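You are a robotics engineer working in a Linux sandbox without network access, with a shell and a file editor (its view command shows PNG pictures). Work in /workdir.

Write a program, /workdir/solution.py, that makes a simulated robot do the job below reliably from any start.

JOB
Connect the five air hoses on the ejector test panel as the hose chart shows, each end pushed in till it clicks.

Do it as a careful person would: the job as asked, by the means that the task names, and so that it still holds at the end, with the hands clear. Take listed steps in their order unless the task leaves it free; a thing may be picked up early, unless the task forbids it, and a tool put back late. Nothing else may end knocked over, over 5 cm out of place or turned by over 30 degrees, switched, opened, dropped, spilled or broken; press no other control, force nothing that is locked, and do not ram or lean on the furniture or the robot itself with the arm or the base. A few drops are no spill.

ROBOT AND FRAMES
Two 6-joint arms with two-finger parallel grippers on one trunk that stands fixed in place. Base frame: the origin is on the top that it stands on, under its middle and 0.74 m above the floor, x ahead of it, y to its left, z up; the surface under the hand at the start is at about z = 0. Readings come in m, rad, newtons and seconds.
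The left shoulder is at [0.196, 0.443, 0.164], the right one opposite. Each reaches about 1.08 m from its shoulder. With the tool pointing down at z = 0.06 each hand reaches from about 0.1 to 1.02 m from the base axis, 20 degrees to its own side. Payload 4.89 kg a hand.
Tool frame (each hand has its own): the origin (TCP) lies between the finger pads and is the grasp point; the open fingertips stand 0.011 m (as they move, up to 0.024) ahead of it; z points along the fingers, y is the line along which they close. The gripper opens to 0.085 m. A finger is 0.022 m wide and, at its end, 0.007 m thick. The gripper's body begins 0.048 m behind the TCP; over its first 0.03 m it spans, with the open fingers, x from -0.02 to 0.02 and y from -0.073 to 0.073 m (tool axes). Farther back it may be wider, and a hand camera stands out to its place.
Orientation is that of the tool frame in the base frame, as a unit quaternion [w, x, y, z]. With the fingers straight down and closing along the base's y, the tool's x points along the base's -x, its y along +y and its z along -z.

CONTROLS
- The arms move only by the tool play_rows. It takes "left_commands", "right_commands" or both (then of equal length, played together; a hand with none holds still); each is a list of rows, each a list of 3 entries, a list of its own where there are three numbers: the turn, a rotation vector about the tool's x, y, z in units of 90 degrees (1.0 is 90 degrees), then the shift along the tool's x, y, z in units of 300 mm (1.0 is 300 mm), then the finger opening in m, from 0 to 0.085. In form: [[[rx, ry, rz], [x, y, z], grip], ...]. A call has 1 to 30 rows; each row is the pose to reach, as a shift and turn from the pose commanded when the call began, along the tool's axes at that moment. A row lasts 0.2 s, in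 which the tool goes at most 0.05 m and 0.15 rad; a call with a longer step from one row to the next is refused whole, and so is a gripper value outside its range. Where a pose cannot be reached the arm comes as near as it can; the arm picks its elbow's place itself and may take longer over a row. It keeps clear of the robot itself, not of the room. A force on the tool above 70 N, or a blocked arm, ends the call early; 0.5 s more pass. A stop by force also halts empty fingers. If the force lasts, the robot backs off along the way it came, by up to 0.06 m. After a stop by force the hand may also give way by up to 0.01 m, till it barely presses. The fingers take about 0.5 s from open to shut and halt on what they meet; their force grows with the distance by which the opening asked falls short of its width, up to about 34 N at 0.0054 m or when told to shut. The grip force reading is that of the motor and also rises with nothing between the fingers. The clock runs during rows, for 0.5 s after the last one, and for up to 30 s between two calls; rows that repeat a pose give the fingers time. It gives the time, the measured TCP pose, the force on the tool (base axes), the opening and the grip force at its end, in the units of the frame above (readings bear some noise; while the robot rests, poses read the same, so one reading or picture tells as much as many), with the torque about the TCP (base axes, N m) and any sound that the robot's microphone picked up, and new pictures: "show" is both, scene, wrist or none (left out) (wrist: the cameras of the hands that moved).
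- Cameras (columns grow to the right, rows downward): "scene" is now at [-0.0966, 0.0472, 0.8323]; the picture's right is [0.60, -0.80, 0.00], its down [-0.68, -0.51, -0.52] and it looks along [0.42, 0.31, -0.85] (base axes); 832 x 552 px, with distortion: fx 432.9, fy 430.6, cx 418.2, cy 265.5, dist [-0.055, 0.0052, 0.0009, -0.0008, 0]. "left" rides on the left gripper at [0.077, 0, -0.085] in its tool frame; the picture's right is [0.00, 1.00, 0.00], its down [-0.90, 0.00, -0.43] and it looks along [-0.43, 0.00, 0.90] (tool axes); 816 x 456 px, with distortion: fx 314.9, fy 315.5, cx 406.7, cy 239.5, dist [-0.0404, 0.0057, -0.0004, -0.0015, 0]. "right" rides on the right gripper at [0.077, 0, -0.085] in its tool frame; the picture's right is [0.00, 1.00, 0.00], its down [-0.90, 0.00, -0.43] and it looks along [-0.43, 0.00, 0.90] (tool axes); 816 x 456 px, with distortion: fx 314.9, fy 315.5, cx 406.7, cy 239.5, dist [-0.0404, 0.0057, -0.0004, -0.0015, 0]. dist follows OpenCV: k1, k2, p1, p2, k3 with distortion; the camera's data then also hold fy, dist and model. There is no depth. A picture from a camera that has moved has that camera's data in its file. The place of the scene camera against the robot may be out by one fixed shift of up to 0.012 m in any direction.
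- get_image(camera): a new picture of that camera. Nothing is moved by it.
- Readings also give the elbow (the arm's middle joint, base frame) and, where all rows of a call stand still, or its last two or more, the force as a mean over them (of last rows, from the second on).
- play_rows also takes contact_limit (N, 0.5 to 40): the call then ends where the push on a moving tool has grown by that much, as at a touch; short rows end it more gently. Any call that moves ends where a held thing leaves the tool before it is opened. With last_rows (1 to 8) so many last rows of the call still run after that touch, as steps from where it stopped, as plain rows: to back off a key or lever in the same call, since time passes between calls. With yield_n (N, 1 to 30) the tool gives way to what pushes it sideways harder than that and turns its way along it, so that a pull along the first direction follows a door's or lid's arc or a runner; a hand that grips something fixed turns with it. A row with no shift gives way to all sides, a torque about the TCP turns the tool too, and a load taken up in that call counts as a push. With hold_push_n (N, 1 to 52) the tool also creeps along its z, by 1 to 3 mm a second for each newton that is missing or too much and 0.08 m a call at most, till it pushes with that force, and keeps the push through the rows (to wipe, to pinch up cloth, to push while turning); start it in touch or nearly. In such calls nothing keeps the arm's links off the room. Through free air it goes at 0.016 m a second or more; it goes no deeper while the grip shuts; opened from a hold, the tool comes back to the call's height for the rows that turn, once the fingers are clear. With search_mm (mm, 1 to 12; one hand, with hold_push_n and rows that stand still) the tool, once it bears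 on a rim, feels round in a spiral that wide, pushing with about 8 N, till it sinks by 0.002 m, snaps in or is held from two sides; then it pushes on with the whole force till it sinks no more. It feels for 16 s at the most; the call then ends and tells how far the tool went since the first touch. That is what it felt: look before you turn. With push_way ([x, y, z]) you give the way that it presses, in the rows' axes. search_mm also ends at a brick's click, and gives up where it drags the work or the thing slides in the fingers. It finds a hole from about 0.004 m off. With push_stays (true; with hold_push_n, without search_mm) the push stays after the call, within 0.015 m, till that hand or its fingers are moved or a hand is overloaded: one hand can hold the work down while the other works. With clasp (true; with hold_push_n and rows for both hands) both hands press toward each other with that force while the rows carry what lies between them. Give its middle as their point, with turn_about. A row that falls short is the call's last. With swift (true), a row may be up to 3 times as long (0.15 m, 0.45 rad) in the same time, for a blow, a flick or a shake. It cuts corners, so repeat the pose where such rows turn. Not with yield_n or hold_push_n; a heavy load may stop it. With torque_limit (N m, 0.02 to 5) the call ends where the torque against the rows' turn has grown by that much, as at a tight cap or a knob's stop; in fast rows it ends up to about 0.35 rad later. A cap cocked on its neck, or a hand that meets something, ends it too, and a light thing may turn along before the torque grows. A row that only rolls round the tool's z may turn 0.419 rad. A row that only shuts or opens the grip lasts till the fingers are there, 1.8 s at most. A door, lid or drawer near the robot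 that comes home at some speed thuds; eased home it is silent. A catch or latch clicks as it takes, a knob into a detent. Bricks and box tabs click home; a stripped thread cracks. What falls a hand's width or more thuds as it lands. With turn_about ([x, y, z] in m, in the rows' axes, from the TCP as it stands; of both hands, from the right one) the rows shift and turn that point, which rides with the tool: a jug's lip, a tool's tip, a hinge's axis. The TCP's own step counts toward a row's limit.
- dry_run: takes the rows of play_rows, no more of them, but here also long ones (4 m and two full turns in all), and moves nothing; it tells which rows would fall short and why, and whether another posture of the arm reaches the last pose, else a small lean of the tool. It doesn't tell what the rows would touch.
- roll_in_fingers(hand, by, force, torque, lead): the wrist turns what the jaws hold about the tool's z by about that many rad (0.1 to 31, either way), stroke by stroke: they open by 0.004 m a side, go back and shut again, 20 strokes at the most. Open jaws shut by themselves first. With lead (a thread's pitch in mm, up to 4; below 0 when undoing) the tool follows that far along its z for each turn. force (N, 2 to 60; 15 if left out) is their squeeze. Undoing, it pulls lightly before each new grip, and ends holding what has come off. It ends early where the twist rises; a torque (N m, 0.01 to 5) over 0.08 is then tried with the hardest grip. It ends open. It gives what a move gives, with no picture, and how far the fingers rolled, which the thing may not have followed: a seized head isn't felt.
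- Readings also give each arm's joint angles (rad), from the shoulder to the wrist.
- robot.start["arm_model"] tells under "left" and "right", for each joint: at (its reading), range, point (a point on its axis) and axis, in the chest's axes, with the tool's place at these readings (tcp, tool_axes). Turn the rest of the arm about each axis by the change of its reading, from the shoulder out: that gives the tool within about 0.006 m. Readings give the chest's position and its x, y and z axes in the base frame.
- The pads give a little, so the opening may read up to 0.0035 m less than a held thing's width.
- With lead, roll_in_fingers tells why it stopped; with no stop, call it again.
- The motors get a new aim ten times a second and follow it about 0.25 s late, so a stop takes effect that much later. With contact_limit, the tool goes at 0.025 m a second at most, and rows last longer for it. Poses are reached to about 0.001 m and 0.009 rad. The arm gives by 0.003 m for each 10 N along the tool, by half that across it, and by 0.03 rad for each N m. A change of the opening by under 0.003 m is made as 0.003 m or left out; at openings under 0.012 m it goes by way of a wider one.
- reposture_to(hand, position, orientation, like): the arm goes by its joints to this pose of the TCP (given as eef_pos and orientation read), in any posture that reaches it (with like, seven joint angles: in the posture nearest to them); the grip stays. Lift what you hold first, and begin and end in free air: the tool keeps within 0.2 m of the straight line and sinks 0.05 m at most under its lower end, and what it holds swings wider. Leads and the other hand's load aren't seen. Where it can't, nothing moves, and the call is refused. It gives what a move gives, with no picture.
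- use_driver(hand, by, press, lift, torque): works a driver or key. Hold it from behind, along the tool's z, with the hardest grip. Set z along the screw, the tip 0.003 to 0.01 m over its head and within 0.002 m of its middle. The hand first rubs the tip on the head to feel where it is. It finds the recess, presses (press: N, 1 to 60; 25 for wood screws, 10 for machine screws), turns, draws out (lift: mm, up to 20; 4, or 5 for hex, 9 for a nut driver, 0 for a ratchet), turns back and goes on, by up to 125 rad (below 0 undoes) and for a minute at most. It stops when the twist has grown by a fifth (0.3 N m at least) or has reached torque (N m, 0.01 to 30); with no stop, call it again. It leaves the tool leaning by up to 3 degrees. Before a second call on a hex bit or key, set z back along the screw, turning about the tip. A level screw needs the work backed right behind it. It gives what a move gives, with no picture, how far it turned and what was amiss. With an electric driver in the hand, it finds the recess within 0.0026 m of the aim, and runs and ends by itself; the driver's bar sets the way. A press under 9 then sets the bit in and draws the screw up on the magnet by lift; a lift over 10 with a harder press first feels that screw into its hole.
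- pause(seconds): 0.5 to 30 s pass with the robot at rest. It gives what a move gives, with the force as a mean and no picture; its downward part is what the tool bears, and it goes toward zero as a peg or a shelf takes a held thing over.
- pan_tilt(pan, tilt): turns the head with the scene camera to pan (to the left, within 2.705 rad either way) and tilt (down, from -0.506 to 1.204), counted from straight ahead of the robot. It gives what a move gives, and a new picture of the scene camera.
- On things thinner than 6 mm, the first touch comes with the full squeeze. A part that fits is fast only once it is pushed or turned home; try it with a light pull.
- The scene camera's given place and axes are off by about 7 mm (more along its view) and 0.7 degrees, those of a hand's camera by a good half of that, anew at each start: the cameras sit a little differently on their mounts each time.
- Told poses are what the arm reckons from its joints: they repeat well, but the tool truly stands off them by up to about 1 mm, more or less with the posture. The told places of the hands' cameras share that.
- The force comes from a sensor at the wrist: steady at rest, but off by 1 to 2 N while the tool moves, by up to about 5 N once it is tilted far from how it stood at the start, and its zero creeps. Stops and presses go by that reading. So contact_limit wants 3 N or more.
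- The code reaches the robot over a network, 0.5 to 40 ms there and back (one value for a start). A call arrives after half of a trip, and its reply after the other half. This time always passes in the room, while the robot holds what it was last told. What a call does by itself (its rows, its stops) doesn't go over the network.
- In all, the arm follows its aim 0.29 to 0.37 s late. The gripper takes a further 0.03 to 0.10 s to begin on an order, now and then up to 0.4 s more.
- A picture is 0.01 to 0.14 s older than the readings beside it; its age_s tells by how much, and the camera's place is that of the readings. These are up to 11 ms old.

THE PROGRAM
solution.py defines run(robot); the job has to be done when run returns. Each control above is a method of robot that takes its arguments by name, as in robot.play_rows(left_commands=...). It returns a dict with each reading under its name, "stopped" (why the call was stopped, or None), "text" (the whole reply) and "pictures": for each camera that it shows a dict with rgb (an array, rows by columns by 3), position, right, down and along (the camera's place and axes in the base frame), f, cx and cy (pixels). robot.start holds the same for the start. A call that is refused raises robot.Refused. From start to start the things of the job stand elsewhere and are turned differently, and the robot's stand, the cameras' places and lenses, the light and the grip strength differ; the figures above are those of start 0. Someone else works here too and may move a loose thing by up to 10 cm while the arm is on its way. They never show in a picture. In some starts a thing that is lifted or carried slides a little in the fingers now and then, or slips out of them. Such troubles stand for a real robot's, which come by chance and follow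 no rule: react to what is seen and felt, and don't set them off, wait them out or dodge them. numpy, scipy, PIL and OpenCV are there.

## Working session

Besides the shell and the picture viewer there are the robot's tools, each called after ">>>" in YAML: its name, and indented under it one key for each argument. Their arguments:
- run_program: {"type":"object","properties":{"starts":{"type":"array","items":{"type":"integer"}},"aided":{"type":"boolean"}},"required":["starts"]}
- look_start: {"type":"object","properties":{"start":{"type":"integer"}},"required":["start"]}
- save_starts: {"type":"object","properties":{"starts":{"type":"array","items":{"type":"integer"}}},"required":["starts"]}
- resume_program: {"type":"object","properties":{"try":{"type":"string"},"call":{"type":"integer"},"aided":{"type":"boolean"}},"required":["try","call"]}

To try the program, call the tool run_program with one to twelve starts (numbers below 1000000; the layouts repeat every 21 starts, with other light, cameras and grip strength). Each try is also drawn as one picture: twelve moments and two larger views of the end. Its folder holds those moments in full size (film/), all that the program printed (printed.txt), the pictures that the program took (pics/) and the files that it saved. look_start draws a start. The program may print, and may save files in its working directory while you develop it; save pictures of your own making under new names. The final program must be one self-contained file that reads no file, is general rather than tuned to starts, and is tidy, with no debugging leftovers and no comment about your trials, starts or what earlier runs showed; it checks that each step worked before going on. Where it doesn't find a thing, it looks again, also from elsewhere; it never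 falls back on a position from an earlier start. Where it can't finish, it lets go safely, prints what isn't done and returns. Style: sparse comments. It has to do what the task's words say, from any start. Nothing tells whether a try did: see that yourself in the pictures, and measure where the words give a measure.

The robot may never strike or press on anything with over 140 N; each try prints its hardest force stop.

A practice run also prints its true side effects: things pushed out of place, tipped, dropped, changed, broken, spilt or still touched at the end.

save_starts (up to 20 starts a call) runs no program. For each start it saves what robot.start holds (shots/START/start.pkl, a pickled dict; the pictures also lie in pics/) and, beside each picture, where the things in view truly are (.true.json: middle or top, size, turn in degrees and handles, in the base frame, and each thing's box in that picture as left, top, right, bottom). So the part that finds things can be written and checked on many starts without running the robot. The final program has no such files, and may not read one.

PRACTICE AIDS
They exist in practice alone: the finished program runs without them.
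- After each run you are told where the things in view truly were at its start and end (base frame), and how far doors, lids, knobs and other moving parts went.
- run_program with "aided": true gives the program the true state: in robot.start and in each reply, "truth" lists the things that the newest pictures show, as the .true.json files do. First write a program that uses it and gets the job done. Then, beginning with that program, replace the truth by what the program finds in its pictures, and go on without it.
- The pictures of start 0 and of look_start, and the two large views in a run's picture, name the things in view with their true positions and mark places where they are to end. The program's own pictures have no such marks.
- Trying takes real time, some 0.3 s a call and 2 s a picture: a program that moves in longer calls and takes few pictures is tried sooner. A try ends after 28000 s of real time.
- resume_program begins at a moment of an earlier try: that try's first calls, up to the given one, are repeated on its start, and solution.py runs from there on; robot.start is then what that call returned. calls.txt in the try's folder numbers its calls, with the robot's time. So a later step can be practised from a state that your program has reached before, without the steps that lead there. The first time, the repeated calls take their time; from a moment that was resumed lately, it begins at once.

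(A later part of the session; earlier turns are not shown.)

```bash
cd /workdir; cat src/e_plan.py; cat dev/survey.py dev/data.py
```

```text
# ---------------------------------------------------------------- planning

# How an end lies in the hand: its centre in the tool's frame, and its lean from the tool's z.
Hold = collections.namedtuple("Hold", "centre lean")
Grip = collections.namedtuple("Grip", "cost p R back opening hold roll depth skew")
LEANS, DEPTHS = (0.61, 0.785, 0.96), (0.0095, 0.0076, 0.0057)
LOOSE, STANDOFF, SHOULDER = 0.026, 0.035, 0.0225
AZIMUTHS = np.arange(36) * np.pi / 18 - np.pi
JOINT_WEIGHTS = np.array([1.5, 1.5, 1.0, 1.0, 1.0, 0.6])


def tool_axes(axis, side, lean):
    """The hand leans from a sleeve's axis toward side."""
    c, s = np.cos(lean)[..., None], np.sin(lean)[..., None]
    return axes(axis * s + side * c, axis * c - side * s)


def held_axis(hold):
    return np.array([np.sin(hold.lean), 0, np.cos(hold.lean)])


def upright(hold, tip, way):
    """The tool pose that stands a held end on tip, with the hand leaning toward azimuth way."""
    side = heading(np.asarray(way, float))
    R = tool_axes(np.broadcast_to(-UP, side.shape), side, np.float64(hold.lean))
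    return tip + TIP * UP - R @ hold.centre, R


def plugged_end(room, port, colour):
    return End(colour, room.port(port) + (TIP - HOME_DEPTH) * UP, -UP)


def grip_pose(end, side, lean, depth, skew):
    """The tool pose whose lower pad corners reach depth past the sleeve's axis."""
    lean, depth, skew = np.asarray(lean), np.asarray(depth), np.asarray(skew)
    side = across(side, end.axis)
    axis = end.axis * np.cos(skew)[..., None] + np.cross(side, end.axis) * np.sin(skew)[..., None]
    R = tool_axes(axis, side, lean)
    corner = FRONT - 0.0005 - 2 * FINGER_HALF * np.sin(lean) - MIDDLE
    p = end.centre + MIDDLE * end.axis + axis * corner[..., None] - side * depth[..., None]
    p = p - R @ [-FINGER_HALF, 0, FINGERTIP]
    return p, R, ((end.centre + MIDDLE * (end.axis - axis) - p)[..., None, :] @ R)[..., 0, :]


def tightness(spare):
    return np.where(spare < 0, np.inf, np.maximum(1 - spare / 0.012, 0) ** 2)


def grips(room, end, hoses):
    """The ways to take an end, cheapest first."""
    top = across(UP + [1e-3, 0, 0], end.axis)
    flat = abs(end.axis[2]) < 0.3
    found = []
    for skew in (0.0, 0.2, -0.2, 0.4, -0.4, 0.6, -0.6) if flat else (0.0,):
        roll, lean, depth, steep = (v.ravel() for v in np.meshgrid(
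            [0.0] if skew else np.arange(24) * np.pi / 12, LEANS, DEPTHS, [0.0, 0.7]))
        side = top * np.cos(roll)[:, None] + np.cross(end.axis, top) * np.sin(roll)[:, None]
        p, R, centre = grip_pose(end, side, lean, depth, np.full(len(roll), skew))
        back = side * np.cos(steep)[:, None] - end.axis * np.sin(steep)[:, None]
        opening = LOOSE + 0.028 * abs(np.tan(skew))
        cost = 4 * abs(skew) + 150 * (DEPTHS[0] - depth) + 0.8 * (lean - LEANS[0]) + 0.3 * steep
        for away in (0, 0.45 * STANDOFF, STANDOFF):
            ok = np.isfinite(cost)
            at = p[ok] + away * back[ok]
            cost[ok] += (0.5 * tightness(room.clearance(inverse(at, R[ok]), opening))
                         + 120 * room.brushing(at, R[ok], opening, hoses))
        found += [Grip(cost[k], p[k], R[k], back[k], opening, Hold(centre[k], lean[k]), side[k], depth[k], skew)
                  for k in np.flatnonzero(np.isfinite(cost))]
    return sorted(found, key=lambda grip: grip.cost)


def seat_costs(room, port, hold, hoses):
    """The cost of pushing a held end into a port, for each of AZIMUTHS."""
    p, R = upright(hold, room.port(port) - HOME_DEPTH * UP, AZIMUTHS)
    side, cost = heading(AZIMUTHS), np.zeros(len(AZIMUTHS))
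    for shift, weight in ((0 * UP, 1.0), (0.035 * UP, 0.5), (0.03 * side + 0.012 * UP, 0.5)):
        cost += weight * (0.5 * tightness(room.clearance(inverse(p + shift, R), LOOSE))
                          + 2500 * room.brushing(p + shift, R, 0.02, hoses) ** 2)
    return cost


def fence(room, pivot, ways, radius, hoses):
    """How nearly a hose that stands out from pivot toward each of ways meets other hoses."""
    spokes = pivot + heading(ways)[:, None] * np.linspace(0.02, radius, 12)[:, None]
    flat = [line_[line_[:, 2] > 0.05] * [1, 1, 0] for line_ in hoses]
    return np.maximum(1 - room.to_hoses(spokes * [1, 1, 0], flat).min(1) / 0.025, 0).max()


def carry_path(room, end, grip, pivot, port, swing, turn):
    """Poses that lift a free end, swing it round its plugged fellow and stand it over port."""
    goal, offset = room.port(port), (end.centre + TIP * end.axis - pivot) * [1, 1, 0]
    righting = Rotation.align_vectors([-UP], [end.axis])[0]
    way = azimuth(righting.apply(grip.roll))
    height = max(PORTS["AIR"][2] + 0.014, goal[2] + 0.025)
    near = min(norm(offset), 0.15)
    lifted = upright(grip.hold, pivot * [1, 1, 0] + near * unit(offset) + height * UP, way)
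    start = (grip.p + 0.02 * UP, grip.R)
    path = line((grip.p, grip.R), start, 0.008) + line(start, lifted, 0.012, 0.08)
    reach = norm((goal - pivot)[:2])
    count = int(max(abs(swing) / 0.1, abs(turn) / 0.11, abs(near - reach) / 0.012)) + 1
    for t in np.arange(1, count + 1) / count:
        tip = pivot * [1, 1, 0] + (near + (reach - near) * t) * heading(azimuth(offset) + swing * t) + height * UP
        path.append(upright(grip.hold, tip, way + turn * t))
    return path


def path_cost(room, path, hold, hoses):
    p, R = np.array([pose[0] for pose in path]), np.array([pose[1] for pose in path])
    q = inverse(p, R)
    if np.isnan(q).any() or np.abs(np.diff(q, axis=0)).max() > 0.6:
        return np.inf
    tips = p + R @ (hold.centre + TIP * held_axis(hold))
    scraping = np.maximum(0.003 - room.to_panel(tips[3:]), 0).max()
    return (0.5 * tightness(room.clearance(q, 0.014).min() + 0.002) + 150 * scraping
            + 2500 * room.brushing(p, R, 0.014, hoses).max() ** 2)


def plan_second(room, end, first, port, own, shunned=(), tries=40):
    """The cheapest (cost, grip, path) that brings a free end to port, or None."""
    others, pivot = list(room.hoses.values()), room.port(first)
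    start = azimuth(end.centre + TIP * end.axis - pivot)
    short = wrap(azimuth(room.port(port) - pivot) - start)
    swings = [(swing, 5 * fence(room, pivot, start + np.linspace(0, swing, 30), 0.14, others))
              for swing in (short, short - np.sign(short) * 2 * np.pi)]
    righting = Rotation.align_vectors([-UP], [end.axis])[0]
    seats, options, rolls = {}, [], set()
    for grip in grips(room, end, others + own):
        way = azimuth(righting.apply(grip.roll))
        if (round(way, 2), grip.hold.lean) in rolls:
            continue
        rolls.add((round(way, 2), grip.hold.lean))
        if (grip.hold.lean, grip.depth) not in seats:
            seats[grip.hold.lean, grip.depth] = seat_costs(room, port, grip.hold, others)
        cost = grip.cost + seats[grip.hold.lean, grip.depth] + 1.5 * sum(grip.roll @ v > 0.85 for v in shunned)
        for swing, blocked in swings:
            for turns in (wrap(AZIMUTHS - way), wrap(AZIMUTHS - way) - np.sign(wrap(AZIMUTHS - way)) * 2 * np.pi):
                # A hose stays free of twist if its end turns twice as far as it swings.
                total = cost + blocked + 0.35 * (turns - 2 * swing) ** 2 + 0.1 * np.abs(turns)
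                options += [(total[k], grip, swing, turns[k]) for k in np.argsort(total)[:3] if total[k] < np.inf]
    best = (np.inf, None, None)
    for cost, grip, swing, turn in sorted(options, key=lambda option: option[0])[:tries]:
        if cost > best[0]:
            break
        path = carry_path(room, end, grip, pivot, port, swing, turn)
        cost += path_cost(room, path, grip.hold, others)
        if cost < best[0]:
            best = (cost, grip, path)
    return best if best[0] < np.inf else None


def hanging_end(colour, root, way, reach=0.17, drop=0.045):
    """Where the free end hangs when the other one stands upright at root."""
    out = heading(np.asarray(way, float))
    return End(colour, root + reach * out - drop * UP, 0.5 * out - 0.866 * UP)


def plan_first(room, colour, pairs, hold, flop):
    """The cheapest (cost, port, hand azimuth) for a first end whose hose flops by flop from straight ahead."""
    others, options = list(room.hoses.values()), []
    for pair in pairs:
        for port, second in (pair, pair[::-1]):
            root, costs = plugged_end(room, port, colour), seat_costs(room, port, hold, others)
            toward = azimuth(room.port(second) - root.centre)
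            for way, cost in zip(AZIMUTHS[np.isfinite(costs)], costs[np.isfinite(costs)]):
                out = way + np.pi + flop
                free = hanging_end(colour, root.centre, out)
                free = free._replace(centre=np.maximum(free.centre, [-9, -9, 0.022]))
                fan = hanging_end(colour, root.centre, out + np.linspace(-0.3, 0.3, 7))
                spots = np.maximum(np.concatenate([fan.centre, fan.centre - 0.04 * fan.axis]), [-9, -9, 0.032])
                cost += 2.5 * np.clip(1 - room.to_panel(spots) / 0.02, 0, 1.5).mean()
                cost += 3 * np.clip(1 - room.to_walls(spots) / 0.05, 0, 2).mean()
                cost += 3 * np.clip(3.6 - norm((spots - BASE)[:, :2]) / 0.05, 0, 2).mean()
                cost += 5 * fence(room, root.centre, out + np.linspace(-0.2, 0.2, 5), 0.19, others)
                options.append((cost, 0.3 * wrap(out - toward) ** 2, port, second, way, root, free))
    best = (np.inf, None, None)
    for cost, _, port, second, way, root, free in sorted(options, key=lambda option: option[0] + option[1])[:8]:
        after = plan_second(room, free, port, second, [arch(root, free, 60)], tries=6)
        cost += 0.7 * min(after[0] if after else 12, 12)
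        if cost < best[0]:
            best = (cost, port, way)
    return best if best[0] < np.inf else None


def viewpoints(room, points, distance, count, near, floor, steepness=0.6, axis=None):
    """Tool poses near the joint angles given that see points from different sides."""
    target, outward = points.mean(0), directions(260)
    outward = outward[outward[:, 2] > steepness]
    eyes = target + distance * outward
    lines = points[:, None] + unit(eyes[:, None] - points)[:, :, None] * np.linspace(0.008, 0.16, 16)[:, None]
    open_ = (np.minimum(room.to_panel(lines, plugs=False), room.to_walls(lines) + 0.025) > 0.002).all(-1)
    which, spin = np.divmod(np.arange(12 * len(eyes)), 12)
    p, R = camera_pose(eyes[which], target, heading(spin * np.pi / 6), above=0.22)
    seen = (points - eyes[which, None]) @ R @ rotation([0, -CAMERA_LEAN, 0])
    column, row = np.abs(seen[..., 1]) / seen[..., 2], -seen[..., 0] / seen[..., 2]
    framed = (seen[..., 2] > 0.05) & (column < 1.1) & (np.abs(row + 0.03) < 0.62) & (row < np.maximum(
        0.02, 0.7 * (column - 0.3)))
    q = inverse(p, R)
    cost = 5 * (1 - (framed & open_[which]).mean(1)) + 0.3 * np.abs(q - near) @ JOINT_WEIGHTS
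    if axis is not None:
        cost += 2 * (outward[which] @ axis) ** 4 + 20 * np.maximum(
            0.008 - room.to_hoses(lines[:, :, 3:]).min((1, 2)), 0)[which]
    ok = np.flatnonzero(np.isfinite(cost) & (p[:, 2] > floor))
    ok = ok[room.clearance(q[ok], LOOSE) > 0.005]
    ok = ok[room.brushing(p[ok], R[ok], LOOSE + 0.02) == 0]
    poses = []
    while len(ok) and len(poses) < count:
        k = ok[cost[ok].argmin()]
        poses.append((p[k], R[k]))
        apart = outward[which] @ outward[which[k]]
        cost += 0.25 * np.abs(q - q[k]) @ JOINT_WEIGHTS
        ok = ok[apart[ok] < np.cos(0.55)]
    return poses

def run(robot):
    import pickle
    arm = Arm(robot, Room([0.37, 0.42, 0]))
    def snap(name):
        r = robot.get_image(camera='left')
        pickle.dump((r['pictures']['left'], arm.pose, arm.width, r.get('truth')), open(f'v_{name}.pkl', 'wb'))
        return View(r['pictures']['left'], arm.mount, arm.pose, arm.width)
    s = robot.start
    p = np.array(s['right_eef_pos']); d = np.diag([-1., 1, -1]) @ (np.array([0.5, -0.3, 0.32]) - p)
    n = int(norm(d) / 0.04) + 1
    robot.play_rows(right_commands=[[[0, 0, 0], list(d * k / n / 0.3), 0.085] for k in range(1, n + 1)])
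    print(arm.travel(*camera_pose(np.array([0.3, 0.41, 0.36]), [0.3, 0.41, 0], [1, 0, 0]), floor=0.2, hold=2))
    views = [snap('top')]
    room = find_panel(views[0]); print(room.origin, room.yaw); arm.room = room
    for i, (eye, at, away) in enumerate([((-0.02, 0.17, 0.28), (-0.02, 0.06, 0), (0.7, -0.7, 0)), ((0.09, 0.0, 0.24), (-0.05, 0, 0.05), (0, -1, 0)),
                          ((-0.04, 0.0, 0.22), (-0.04, 0, 0), (1, 0.3, 0)), ((-0.02, -0.17, 0.28), (-0.02, -0.06, 0), (0.3, 1, 0))]):
        ok = arm.travel(*camera_pose(room.place(eye), room.place(at), away), floor=0.15, hold=2); print(i, ok, arm.joints)
        views.append(snap(f'c{i}'))
    got = calibrate(views, room)
    arm.mount, arm.room = got; room = arm.room
    print('RESULT', np.round(arm.mount, 4), np.round(room.origin, 4), round(room.yaw, 4))
    for n, eye, at, away in [('r', (0.0, -0.28, 0.33), (0.0, -0.28, 0), (0, 1, 0)), ('chart', (0.0, 0, 0.33), (0.24, 0, 0.1), (1, 0, 0.5)), ('l', (0.0, 0.24, 0.33), (0.0, 0.28, 0), (0, -1, 0))]:
        ok = arm.travel(*camera_pose(room.place(eye), room.place(at), away), floor=0.15, hold=2); print(n, ok, arm.joints)
        snap(n)
    arm.play([], grip=0, hold=4); print('GRIP', arm.reply['left_gripper_force'], arm.width)
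import pickle, glob, re, numpy as np, sys, os
sys.path.insert(0,'/workdir')
def lib(pattern='src/[a-z]_*.py'):
    g={}
    for f in sorted(glob.glob('/workdir/'+pattern)):
        exec(compile(open(f).read(),f,'exec'),g)
    return g
def survey(g,k,names=('top','c0','c1','c2','c3','r','chart','l')):
    d=glob.glob(f'/workdir/runs/01[012]_start{k}')[0]
    txt=open(d+'/printed.txt').read()
    nums=[float(x) for x in re.findall(r'-?\d+\.?\d*(?:e[-+]\d+)?',[l for l in txt.split('\n') if l.startswith('RESULT')][0])]
    mount=np.array(nums[:6]); room=g['Room'](nums[6:9],nums[9])
    views={}; truth={}
    for n in names:
        pic,pose,w,t=pickle.load(open(f'{d}/v_{n}.pkl','rb'))
        views[n]=g['View'](pic,mount,pose,w)
        for e in t or []:
            if e['name'].endswith('hose end'): truth[tuple(np.round(e['centre'],2))]=e
    return views,room,list(truth.values())
```

View /workdir/start0/pics/000_scene.png

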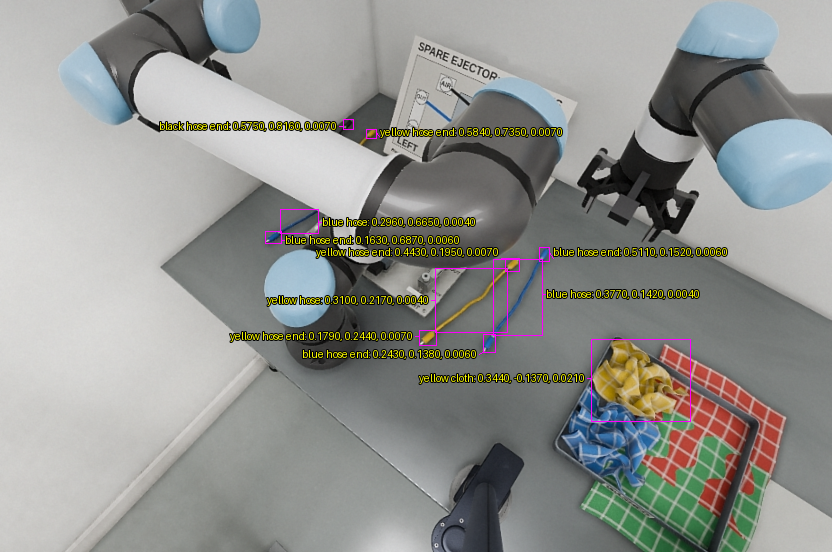

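```bash
cd /workdir; ls runs; ls runs/009*; cat dev/base.py | head -120; cat runs/009*/printed.txt | head -80; cat runs/009*/solution.py 2>/dev/null | tail -100
```

```text
003_start0
004_start0
005_start0
006_start0
007_start0
008_start0
009_start0
010_start0
010_start1
010_start2
011_start10
011_start11
011_start3
011_start4
011_start5
011_start6
011_start7
011_start8
011_start9
012_start12
012_start13
012_start14
012_start15
012_start16
012_start17
012_start18
012_start19
012_start20
calls.txt
film
film.png
pics
printed.txt
snap_1.pkl
snap_10.pkl
snap_11.pkl
snap_2.pkl
snap_3.pkl
snap_4.pkl
snap_5.pkl
snap_6.pkl
snap_7.pkl
snap_8.pkl
snap_9.pkl
solution.py
import numpy as np, cv2, pickle, time
from scipy.spatial.transform import Rotation as Rot

def quat_R(q):
    return Rot.from_quat([q[1], q[2], q[3], q[0]]).as_matrix()
def R_quat(R):
    q = Rot.from_matrix(R).as_quat(); return [float(q[3]), float(q[0]), float(q[1]), float(q[2])]
def rv(v): return Rot.from_rotvec(v).as_matrix()
DOWN = np.diag([-1., 1, -1])
def Rz(a): return rv([0, 0, a])
def Ry(a): return rv([0, a, 0])

QUIET = True
class Bot:
    def __init__(s, robot):
        s.r = robot; s.last = robot.start
        s.cmd = {h: s.pose(h) for h in ('left', 'right')}
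        s.grip = {h: min(0.085, s.last[h + '_grip_width']) for h in ('left', 'right')}
        s.n = 0
    def pose(s, h):
        return np.array(s.last[h + '_eef_pos']), quat_R(s.last[h + '_orientation'])
    def move(s, h, p, R=None, grip=None, v=0.04, w=0.12, hold=0, **kw):
        p0, R0 = s.cmd[h]
        p = np.array(p, float); R = R0 if R is None else R
        if grip is not None: s.grip[h] = grip
        d = Rot.from_matrix(R0.T @ R).as_rotvec()
        n = max(1, int(np.ceil(max(np.linalg.norm(p - p0) / v, np.linalg.norm(d) / w))))
        path = [(p0 + (p - p0) * k / n, R0 @ rv(d * k / n)) for k in range(1, n + 1)] + [(p, R)] * hold
        while path:
            part, path = path[:30], path[30:]
            pc, Rc = s.cmd[h]
            rows = [[list(Rot.from_matrix(Rc.T @ b).as_rotvec() / (np.pi / 2)), list(Rc.T @ (a - pc) / 0.3), s.grip[h]] for a, b in part]
            s.last = s.r.play_rows(**{h + '_commands': rows}, **kw)
            s.cmd[h] = part[-1]
            if s.last['stopped']:
                print('STOP', s.last['stopped']); s.cmd[h] = s.pose(h); break
        e = s.pose(h)
        if np.linalg.norm(Rot.from_matrix(e[1].T @ s.cmd[h][1]).as_rotvec()) > 0.03: s.cmd[h] = e
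        if not QUIET: print(h, 'at', e[0], 'err', np.round(e[0] - p, 4), round(np.linalg.norm(Rot.from_matrix(e[1].T @ R).as_rotvec()), 4), s.last[h + '_joint angles'], s.last[h + '_contact_force'], s.last[h+'_grip_width'], s.last['time_s'])
        return s.last
    def snap(s, cam, name=None):
        r = s.r.get_image(camera=cam)
        s.n += 1
        pickle.dump(r, open(f'snap_{name or s.n}.pkl', 'wb'))
        return r
def unit(v):
    v = np.array(v, float); return v / np.linalg.norm(v, axis=-1, keepdims=True)
def frame(z, x):
    z = unit(z); x = np.array(x, float); x = unit(x - z * (x @ z))
    return np.c_[x, np.cross(z, x), z]
def az(a): return np.array([np.cos(a), np.sin(a), 0.])
def tool_for(axis, side, phi):
    "axis: tip direction, side: direction from the sleeve to the hand"
    axis = unit(axis); side = np.array(side, float); side = unit(side - axis * (side @ axis))
    z = axis * np.cos(phi) - side * np.sin(phi); x = axis * np.sin(phi) + side * np.cos(phi)
    return np.c_[x, np.cross(z, x), z]
def joints(b, h):
    q = b.last[h + '_joint angles']; return np.array(q[:2] + q[3:])
def follow(s, h, path, **kw):
    while path:
        part, path = path[:30], path[30:]
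        pc, Rc = s.cmd[h]
        rows = [[list(Rot.from_matrix(Rc.T @ b).as_rotvec() / (np.pi / 2)), list(Rc.T @ (a - pc) / 0.3), s.grip[h]] for a, b in part]
        s.last = s.r.play_rows(**{h + '_commands': rows}, **kw)
        s.cmd[h] = part[-1]
        if s.last['stopped']:
            print('STOP', s.last['stopped']); s.cmd[h] = s.pose(h); break
def jmove(b, h, p, R, n=None):
    k = Kin(h); q0 = joints(b, h); q1 = k.ik(np.array(p, float), R)
    n = n or int(np.ceil(np.abs(q1 - q0).sum() / 0.12)) + 2
    follow(b, h, [k.fk(q0 + (q1 - q0) * i / n) for i in range(1, n + 1)][:-1] + [(np.array(p, float), R)])
    print('jmove', h, np.round(joints(b, h) - q1, 3), b.last['time_s'])
def ends(r, name):
    return [(t['centre'], t.get('yaw'), t.get('tilt')) for t in r['truth'] if t['name'] == name]
UP = np.array([0, 0, 1.])
def look_R(direction, upv=UP):
    d = unit(direction); dn = unit(upv - d * (upv @ d))
    z = d * 0.9026 - dn * 0.4305; x = -d * 0.4305 - dn * 0.9026
    return np.c_[x, np.cross(z, x), z]
def look_pose(eye, at):
    R = look_R(np.array(at, float) - eye, -UP)
    return np.array(eye, float) - R @ np.array([0.077, 0, -0.085]), R
def odd(r):
    keys = ('time_s', 'left_', 'right_', 'chest', 'head', 'left joints', 'right joints')
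    return [l for l in r['text'].split('\n') if not l.startswith(keys)]
off -3 1: [2.1 2.8 0.4] [-0.6  0.1  4.2]  | 3: [2.1 2.8 0.3] [-2.1 -0.3 11.4] 
off -2 1: [1.3 1.8 0.2] [-1.  -0.2  5.6]  | 3: [1.4 1.8 0.1] [-2.2 -0.4 12.4] 
off -1 1: [ 0.7  1.  -0.9] [-0.6  0.1  0.9]  | 3: [-0.2  0.6 -1.4] [-3.2 -0.9  5.9] 
off 1 1: [-0.5 -0.5 -0.4] [-0.1  1.2  1.5]  | 3: [-0.3 -0.2 -1.9] [-0.6  0.4  5.2] 
off 2 1: [-0.6 -0.6 -0.1] [1.6 1.8 3.3]  | 3: [-0.5 -0.3 -1.6] [1.7 2.4 5.8] 
off 3 1: [-2.  -1.6 -0.3] [-0.   0.5  1.4]  | 3: [-0.7 -0.7 -0.7] [2.1 3.8 5.8] 
off -3 1: [-1.8  2.3  0.1] [-0.   0.1  3. ]  | 3: [-1.2  2.  -0.4] [-1.1 -0.7  9.9] 
off -2 1: [-1.4  1.7 -0.7] [ 0.  -0.4  2.1]  | 3: [-0.8  1.3 -1.1] [-0.1 -1.2  6.3] 
off -1 1: [-1.1  1.4 -0.5] [ 0.3 -0.6  0.3]  | 3: [-0.9  0.6 -1.5] [-0.4 -2.7  4.6] 
off 1 1: [ 0.8 -0.4 -0.8] [-0.3  0.2  0.6]  | 3: [ 0.5 -0.2 -1.1] [-1.8  0.5  6.4] 
off 2 1: [ 1.  -0.9 -0.3] [-0.6  0.2  1.9]  | 3: [ 1.1 -1.  -0.4] [-1.6 -0.   8. ] 
off 3 1: [ 1.8 -1.9 -0. ] [-0.8  0.2  4.3]  | 3: [ 1.9 -1.9 -0.1] [-2.   0.1 11.3] 
    after [([0.273, 0.426, 0.081], 43.0, 0)]
tilt -8 1: [-0.6  0.5 -0.3] [-1.9 -0.5  2.4]  | 3: [-0.3  0.5 -1.7] [-1.4 -0.3  4.8]  | 5: [-0.7  0.8 -2.5] [-2.4 -0.1  9.2]  | 6: [-0.6  0.7 -2.7] [-3.  -0.1 12.4]  | 7: [-0.8  0.7 -2.7] [-1.7  1.6 16.1]  | 8: [-0.7  0.7 -2.8] [-0.6 -0.5 18.8] 
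    -8 [([0.272, 0.427, 0.075], 43.0, 10)]
tilt -4 1: [-0.6  0.4 -0.4] [-1.1  0.7  2. ]  | 3: [-0.5  0.4 -2. ] [-1.   0.7  5.3]  | 5: [-0.5  0.4 -2.8] [-1.6  0.4  8.7]  | 6: [-0.5  0.8 -3.6] [-1.9  0.6 10.2]  | 7: [-0.5  0.8 -4. ] [-0.6 -2.  11.5]  | 8: [-0.5  0.5 -4.2] [-2.9 -0.1 14.9] 
    -4 [([0.271, 0.427, 0.074], 43.0, 6)]
tilt 4 1: [-0.6  0.5 -0.6] [-0.3 -0.1  1.3]  | 3: [-0.4  0.4 -1.5] [-0.8 -0.3  4.2]  | 5: [-0.5  0.3 -2.7] [-1.5 -0.1  7.2]  | 6: [-0.5  0.5 -3.9] [-1.6 -0.1  8.3]  | 7: [-0.4  0.4 -4.3] [-1.8 -0.2 10.3]  | 8: [-0.6  0.3 -4.7] [-0.9  0.9 12.3] 
    4 [([0.269, 0.429, 0.074], 43.0, 3)]
tilt 8 1: [-0.3  0.6 -0.3] [-1.3 -0.2  1.9]  | 3: [-0.3  0.5 -1.6] [-1.5  0.4  4.8]  | 5: [-0.5  0.3 -2.9] [-1.7  0.4  7.9]  | 6: [-0.4  0.3 -3.2] [-2.5  0.2 11. ]  | 7: [-0.3  0.3 -3.4] [ 0.4 -1.2 12.4]  | 8: [-0.4  0.4 -3.7] [-2.5  0.  13.8] 
    8 [([0.269, 0.43, 0.075], 43.0, 6)]
partial 1: [-0.6  0.3 -0.7] [-0.5  0.9  1.5]  | 3: [-0.5  0.4 -1.8] [-0.4  0.2  4.3]  | 5: [-0.4  0.4 -2.7] [-1.2 -0.2  7.9]  | 6: [-0.6  0.6 -3.8] [-1.6 -0.3  8.7]  | 7: [-0.5  0.6 -4.2] [-2.  -0.1 10.5]  | 8: [-0.6  0.3 -4.3] [-2.3 -0.1 11.5] 
    open [([0.272, 0.43, 0.074], 42.0, 7)]
    0.0048 [([0.27, 0.428, 0.075], 43.0, 1)]
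1 [-0.1  0.1 18.5] [-0.   0.   1.6] 0.0048 []
2 [-0.   0.2 18.1] [-0.3  0.1  3.1] 0.0048 []
3 [ 0.3  0.2 17.7] [-0.3  0.2  5.5] 0.0048 []
4 [ 0.4  0.2 17.2] [ 0.2 -0.2  8. ] 0.0048 []
5 [ 0.8  0.2 16.9] [ 0.3 -0.2  9.6] 0.0048 []
6 [ 1.6  0.8 16.1] [ 0.8 -0.7 11.6] 0.0048 []
7 [ 1.7  0.8 15.9] [ 1.1 -0.8 12.7] 0.0048 []
8 [ 2.1  0.6 15.7] [ 0.8 -1.  15.1] 0.0048 []
9 [ 2.3  0.4 15.5] [ 0.5 -1.2 16.3] 0.0048 []
10 [ 2.8 -0.5 14.6] [ 0.6 -1.8 19.1] 0.0048 []
11 [ 2.7 -0.7 14.5] [ 1.7 -2.2 22.3] 0.0048 []
12 [ 3.2 -0.9 14.1] [ 1.  -1.6 22.4] 0.0048 []
13 [ 3.3 -1.1 13.9] [ 1.3 -2.1 25.7] 0.0048 []
14 [ 3.5 -1.4 13.7] [ 1.1 -2.7 28.5] 0.0048 []
15 [ 4.  -2.  13.5] [ 0.7 -3.  31.3] 0.0048 []
16 [ 4.4 -2.4 13.2] [ 0.5 -2.9 31.7] 0.0048 []
17 [ 3.5 -2.2  9.7] [-0.1  0.2 27. ] 0.0048 ['heard: snap']
18 [ 3.6 -2.2  9.6] [-0.6  0.4 30. ] 0.0048 []
19 [ 3.6 -2.2  9.6] [-0.6  0.4 30.2] 0.0048 []
20 [ 3.6 -2.   9.6] [-0.1 -1.3 33.8] 0.0048 []
21 [ 3.6 -1.9  9.5] [-0.5 -1.5 37. ] 0.0048 []
    end [([0.271, 0.428, 0.069], 46.0, 6)]
    regrip [([0.271, 0.428, 0.069], 45.0, 3)]
    turned [([0.271, 0.429, 0.069], 79.0, 3)]
[-0.03, -0.03, -0.04] []
pull [-0.4  0.3 -8.6] [ 3.7  0.9 -7.8] []
pull [-0.5  0.4 -7.1] [  2.7  -1.  -10.4] []
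pull [-0.3  0.3 -5.4] [  2.2  -1.2 -10.4] []
pull [-0.3  0.5 -0.4] [ 1.8 -0.8 -0.2] ['heard: pop']
    pulled []
        r = s.r.get_image(camera=cam)
        s.n += 1
        pickle.dump(r, open(f'snap_{name or s.n}.pkl', 'wb'))
        return r
def unit(v):
    v = np.array(v, float); return v / np.linalg.norm(v, axis=-1, keepdims=True)
def frame(z, x):
    z = unit(z); x = np.array(x, float); x = unit(x - z * (x @ z))
    return np.c_[x, np.cross(z, x), z]
def az(a): return np.array([np.cos(a), np.sin(a), 0.])
def tool_for(axis, side, phi):
    "axis: tip direction, side: direction from the sleeve to the hand"
    axis = unit(axis); side = np.array(side, float); side = unit(side - axis * (side @ axis))
    z = axis * np.cos(phi) - side * np.sin(phi); x = axis * np.sin(phi) + side * np.cos(phi)
    return np.c_[x, np.cross(z, x), z]
def joints(b, h):
    q = b.last[h + '_joint angles']; return np.array(q[:2] + q[3:])
def follow(s, h, path, **kw):
    while path:
        part, path = path[:30], path[30:]
        pc, Rc = s.cmd[h]
        rows = [[list(Rot.from_matrix(Rc.T @ b).as_rotvec() / (np.pi / 2)), list(Rc.T @ (a - pc) / 0.3), s.grip[h]] for a, b in part]
        s.last = s.r.play_rows(**{h + '_commands': rows}, **kw)
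        s.cmd[h] = part[-1]
        if s.last['stopped']:
            print('STOP', s.last['stopped']); s.cmd[h] = s.pose(h); break
def jmove(b, h, p, R, n=None):
    k = Kin(h); q0 = joints(b, h); q1 = k.ik(np.array(p, float), R)
    n = n or int(np.ceil(np.abs(q1 - q0).sum() / 0.12)) + 2
    follow(b, h, [k.fk(q0 + (q1 - q0) * i / n) for i in range(1, n + 1)][:-1] + [(np.array(p, float), R)])
    print('jmove', h, np.round(joints(b, h) - q1, 3), b.last['time_s'])
def ends(r, name):
    return [(t['centre'], t.get('yaw'), t.get('tilt')) for t in r['truth'] if t['name'] == name]
UP = np.array([0, 0, 1.])
def look_R(direction, upv=UP):
    d = unit(direction); dn = unit(upv - d * (upv @ d))
    z = d * 0.9026 - dn * 0.4305; x = -d * 0.4305 - dn * 0.9026
    return np.c_[x, np.cross(z, x), z]
def look_pose(eye, at):
    R = look_R(np.array(at, float) - eye, -UP)
    return np.array(eye, float) - R @ np.array([0.077, 0, -0.085]), R
def odd(r):
    keys = ('time_s', 'left_', 'right_', 'chest', 'head', 'left joints', 'right joints')
    return [l for l in r['text'].split('\n') if not l.startswith(keys)]
def run(robot):
    b = Bot(robot); b.grip['left'] = 0
    phi = np.radians(35)
    c = np.array([0.179, 0.244, 0.0065]); t = az(np.pi - 0.175)
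    R = tool_for(t, UP, phi)
    corner = c - t * 0.005 - UP * 0.0057
    pg = corner - R[:, 2] * 0.024 + R[:, 0] * 0.011
    tip = R.T @ (c + t * 0.018 - pg)
    R0 = tool_for(-UP, az(-0.7), phi)
    port = np.array([0.2707, 0.428, 0.060])
    b.cmd['left'] = (port + UP * 0.003 - R0 @ tip, R0)
    port += [-0.0007, 0.0003, 0]
    def see(tag):
        r = b.snap('left'); print('   ', tag, [e for e in ends(r, 'yellow hose end') if abs(e[0][1] - 0.428) < 0.02])
    def at(): return np.round((b.pose('left')[0] + b.pose('left')[1] @ tip - port) * 1000, 1)
    def trial(off, R, ks, null):
        b.move('left', port + off + UP * 0.003 - R @ tip, R, hold=3)
        f0 = np.array(b.last['left_mean force']); f = np.zeros(3); out = []
        for k in ks:
            off = off + np.array([f[0], f[1], 0]) * null
            r = b.move('left', port + off - UP * 0.001 * k - R @ tip, R, hold=2)
            f = np.array(r['left_mean force']) - f0
            out.append(f'{k}: {at()} {np.round(f, 1)} {odd(r) or ""}')
        print(' | '.join(out))
    for ax in (R0[:, 1], az(-0.7)):
        for e in (-3, -2, -1, 1, 2, 3):
            print('off', e, end=' '); trial(ax * e * 0.001, R0, [1, 3], 0)
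            b.move('left', b.cmd['left'][0] + UP * 0.006)
    see('after')
    for e in (-8, -4, 4, 8):
        print('tilt', e, end=' '); trial(np.zeros(3), rv(R0[:, 1] * np.radians(e)) @ R0, [1, 3, 5, 6, 7, 8], 0.00015)
        see(e)
        b.move('left', b.cmd['left'][0] + UP * 0.012)
    print('partial', end=' '); trial(np.zeros(3), R0, [1, 3, 5, 6, 7, 8], 0.00015)
    p = b.pose('left')[0]
    b.move('left', p, hold=1); b.move('left', p, grip=0.022, hold=1); see('open')
    p = port - UP * 0.004 - R0 @ tip + UP * 0.0225
    b.move('left', p, hold=1); b.move('left', p, grip=0, hold=3); see(b.last['left_grip_width'])
    f0 = np.array(b.last['left_mean force']); f = np.zeros(3); off = np.zeros(3)
    for k in range(1, 25):
        off = off + np.array([f[0], f[1], 0]) * 0.00015
        r = b.move('left', p + off - UP * 0.001 * k, hold=2)
        f = np.array(r['left_mean force']) - f0
        print(k, at(), np.round(f, 1), r['left_grip_width'], odd(r))
        if f[2] > 36: break
    see('end')
    p = b.pose('left')[0]
    b.move('left', p, hold=1); b.move('left', p, grip=0.024, hold=1)
    p = port - UP * 0.009 - R0 @ tip
    b.move('left', p, hold=1); b.move('left', p, grip=0, hold=3); see('regrip')
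    R = rv([0, 0, 0.6]) @ R0
    r = b.move('left', port - UP * 0.009 - R @ tip, R, w=0.05, hold=2); see('turned'); print(r['left_moment'], odd(r))
    f0 = np.array(b.last['left_mean force'])
    for k in (2, 4, 6, 8):
        r = b.move('left', port - UP * (0.009 - k * 0.001) - R @ tip, R, hold=2); print('pull', at(), np.round(np.array(r['left_mean force']) - f0, 1), odd(r))
    b.move('left', b.pose('left')[0], grip=0.03, hold=3); see('pulled')
```

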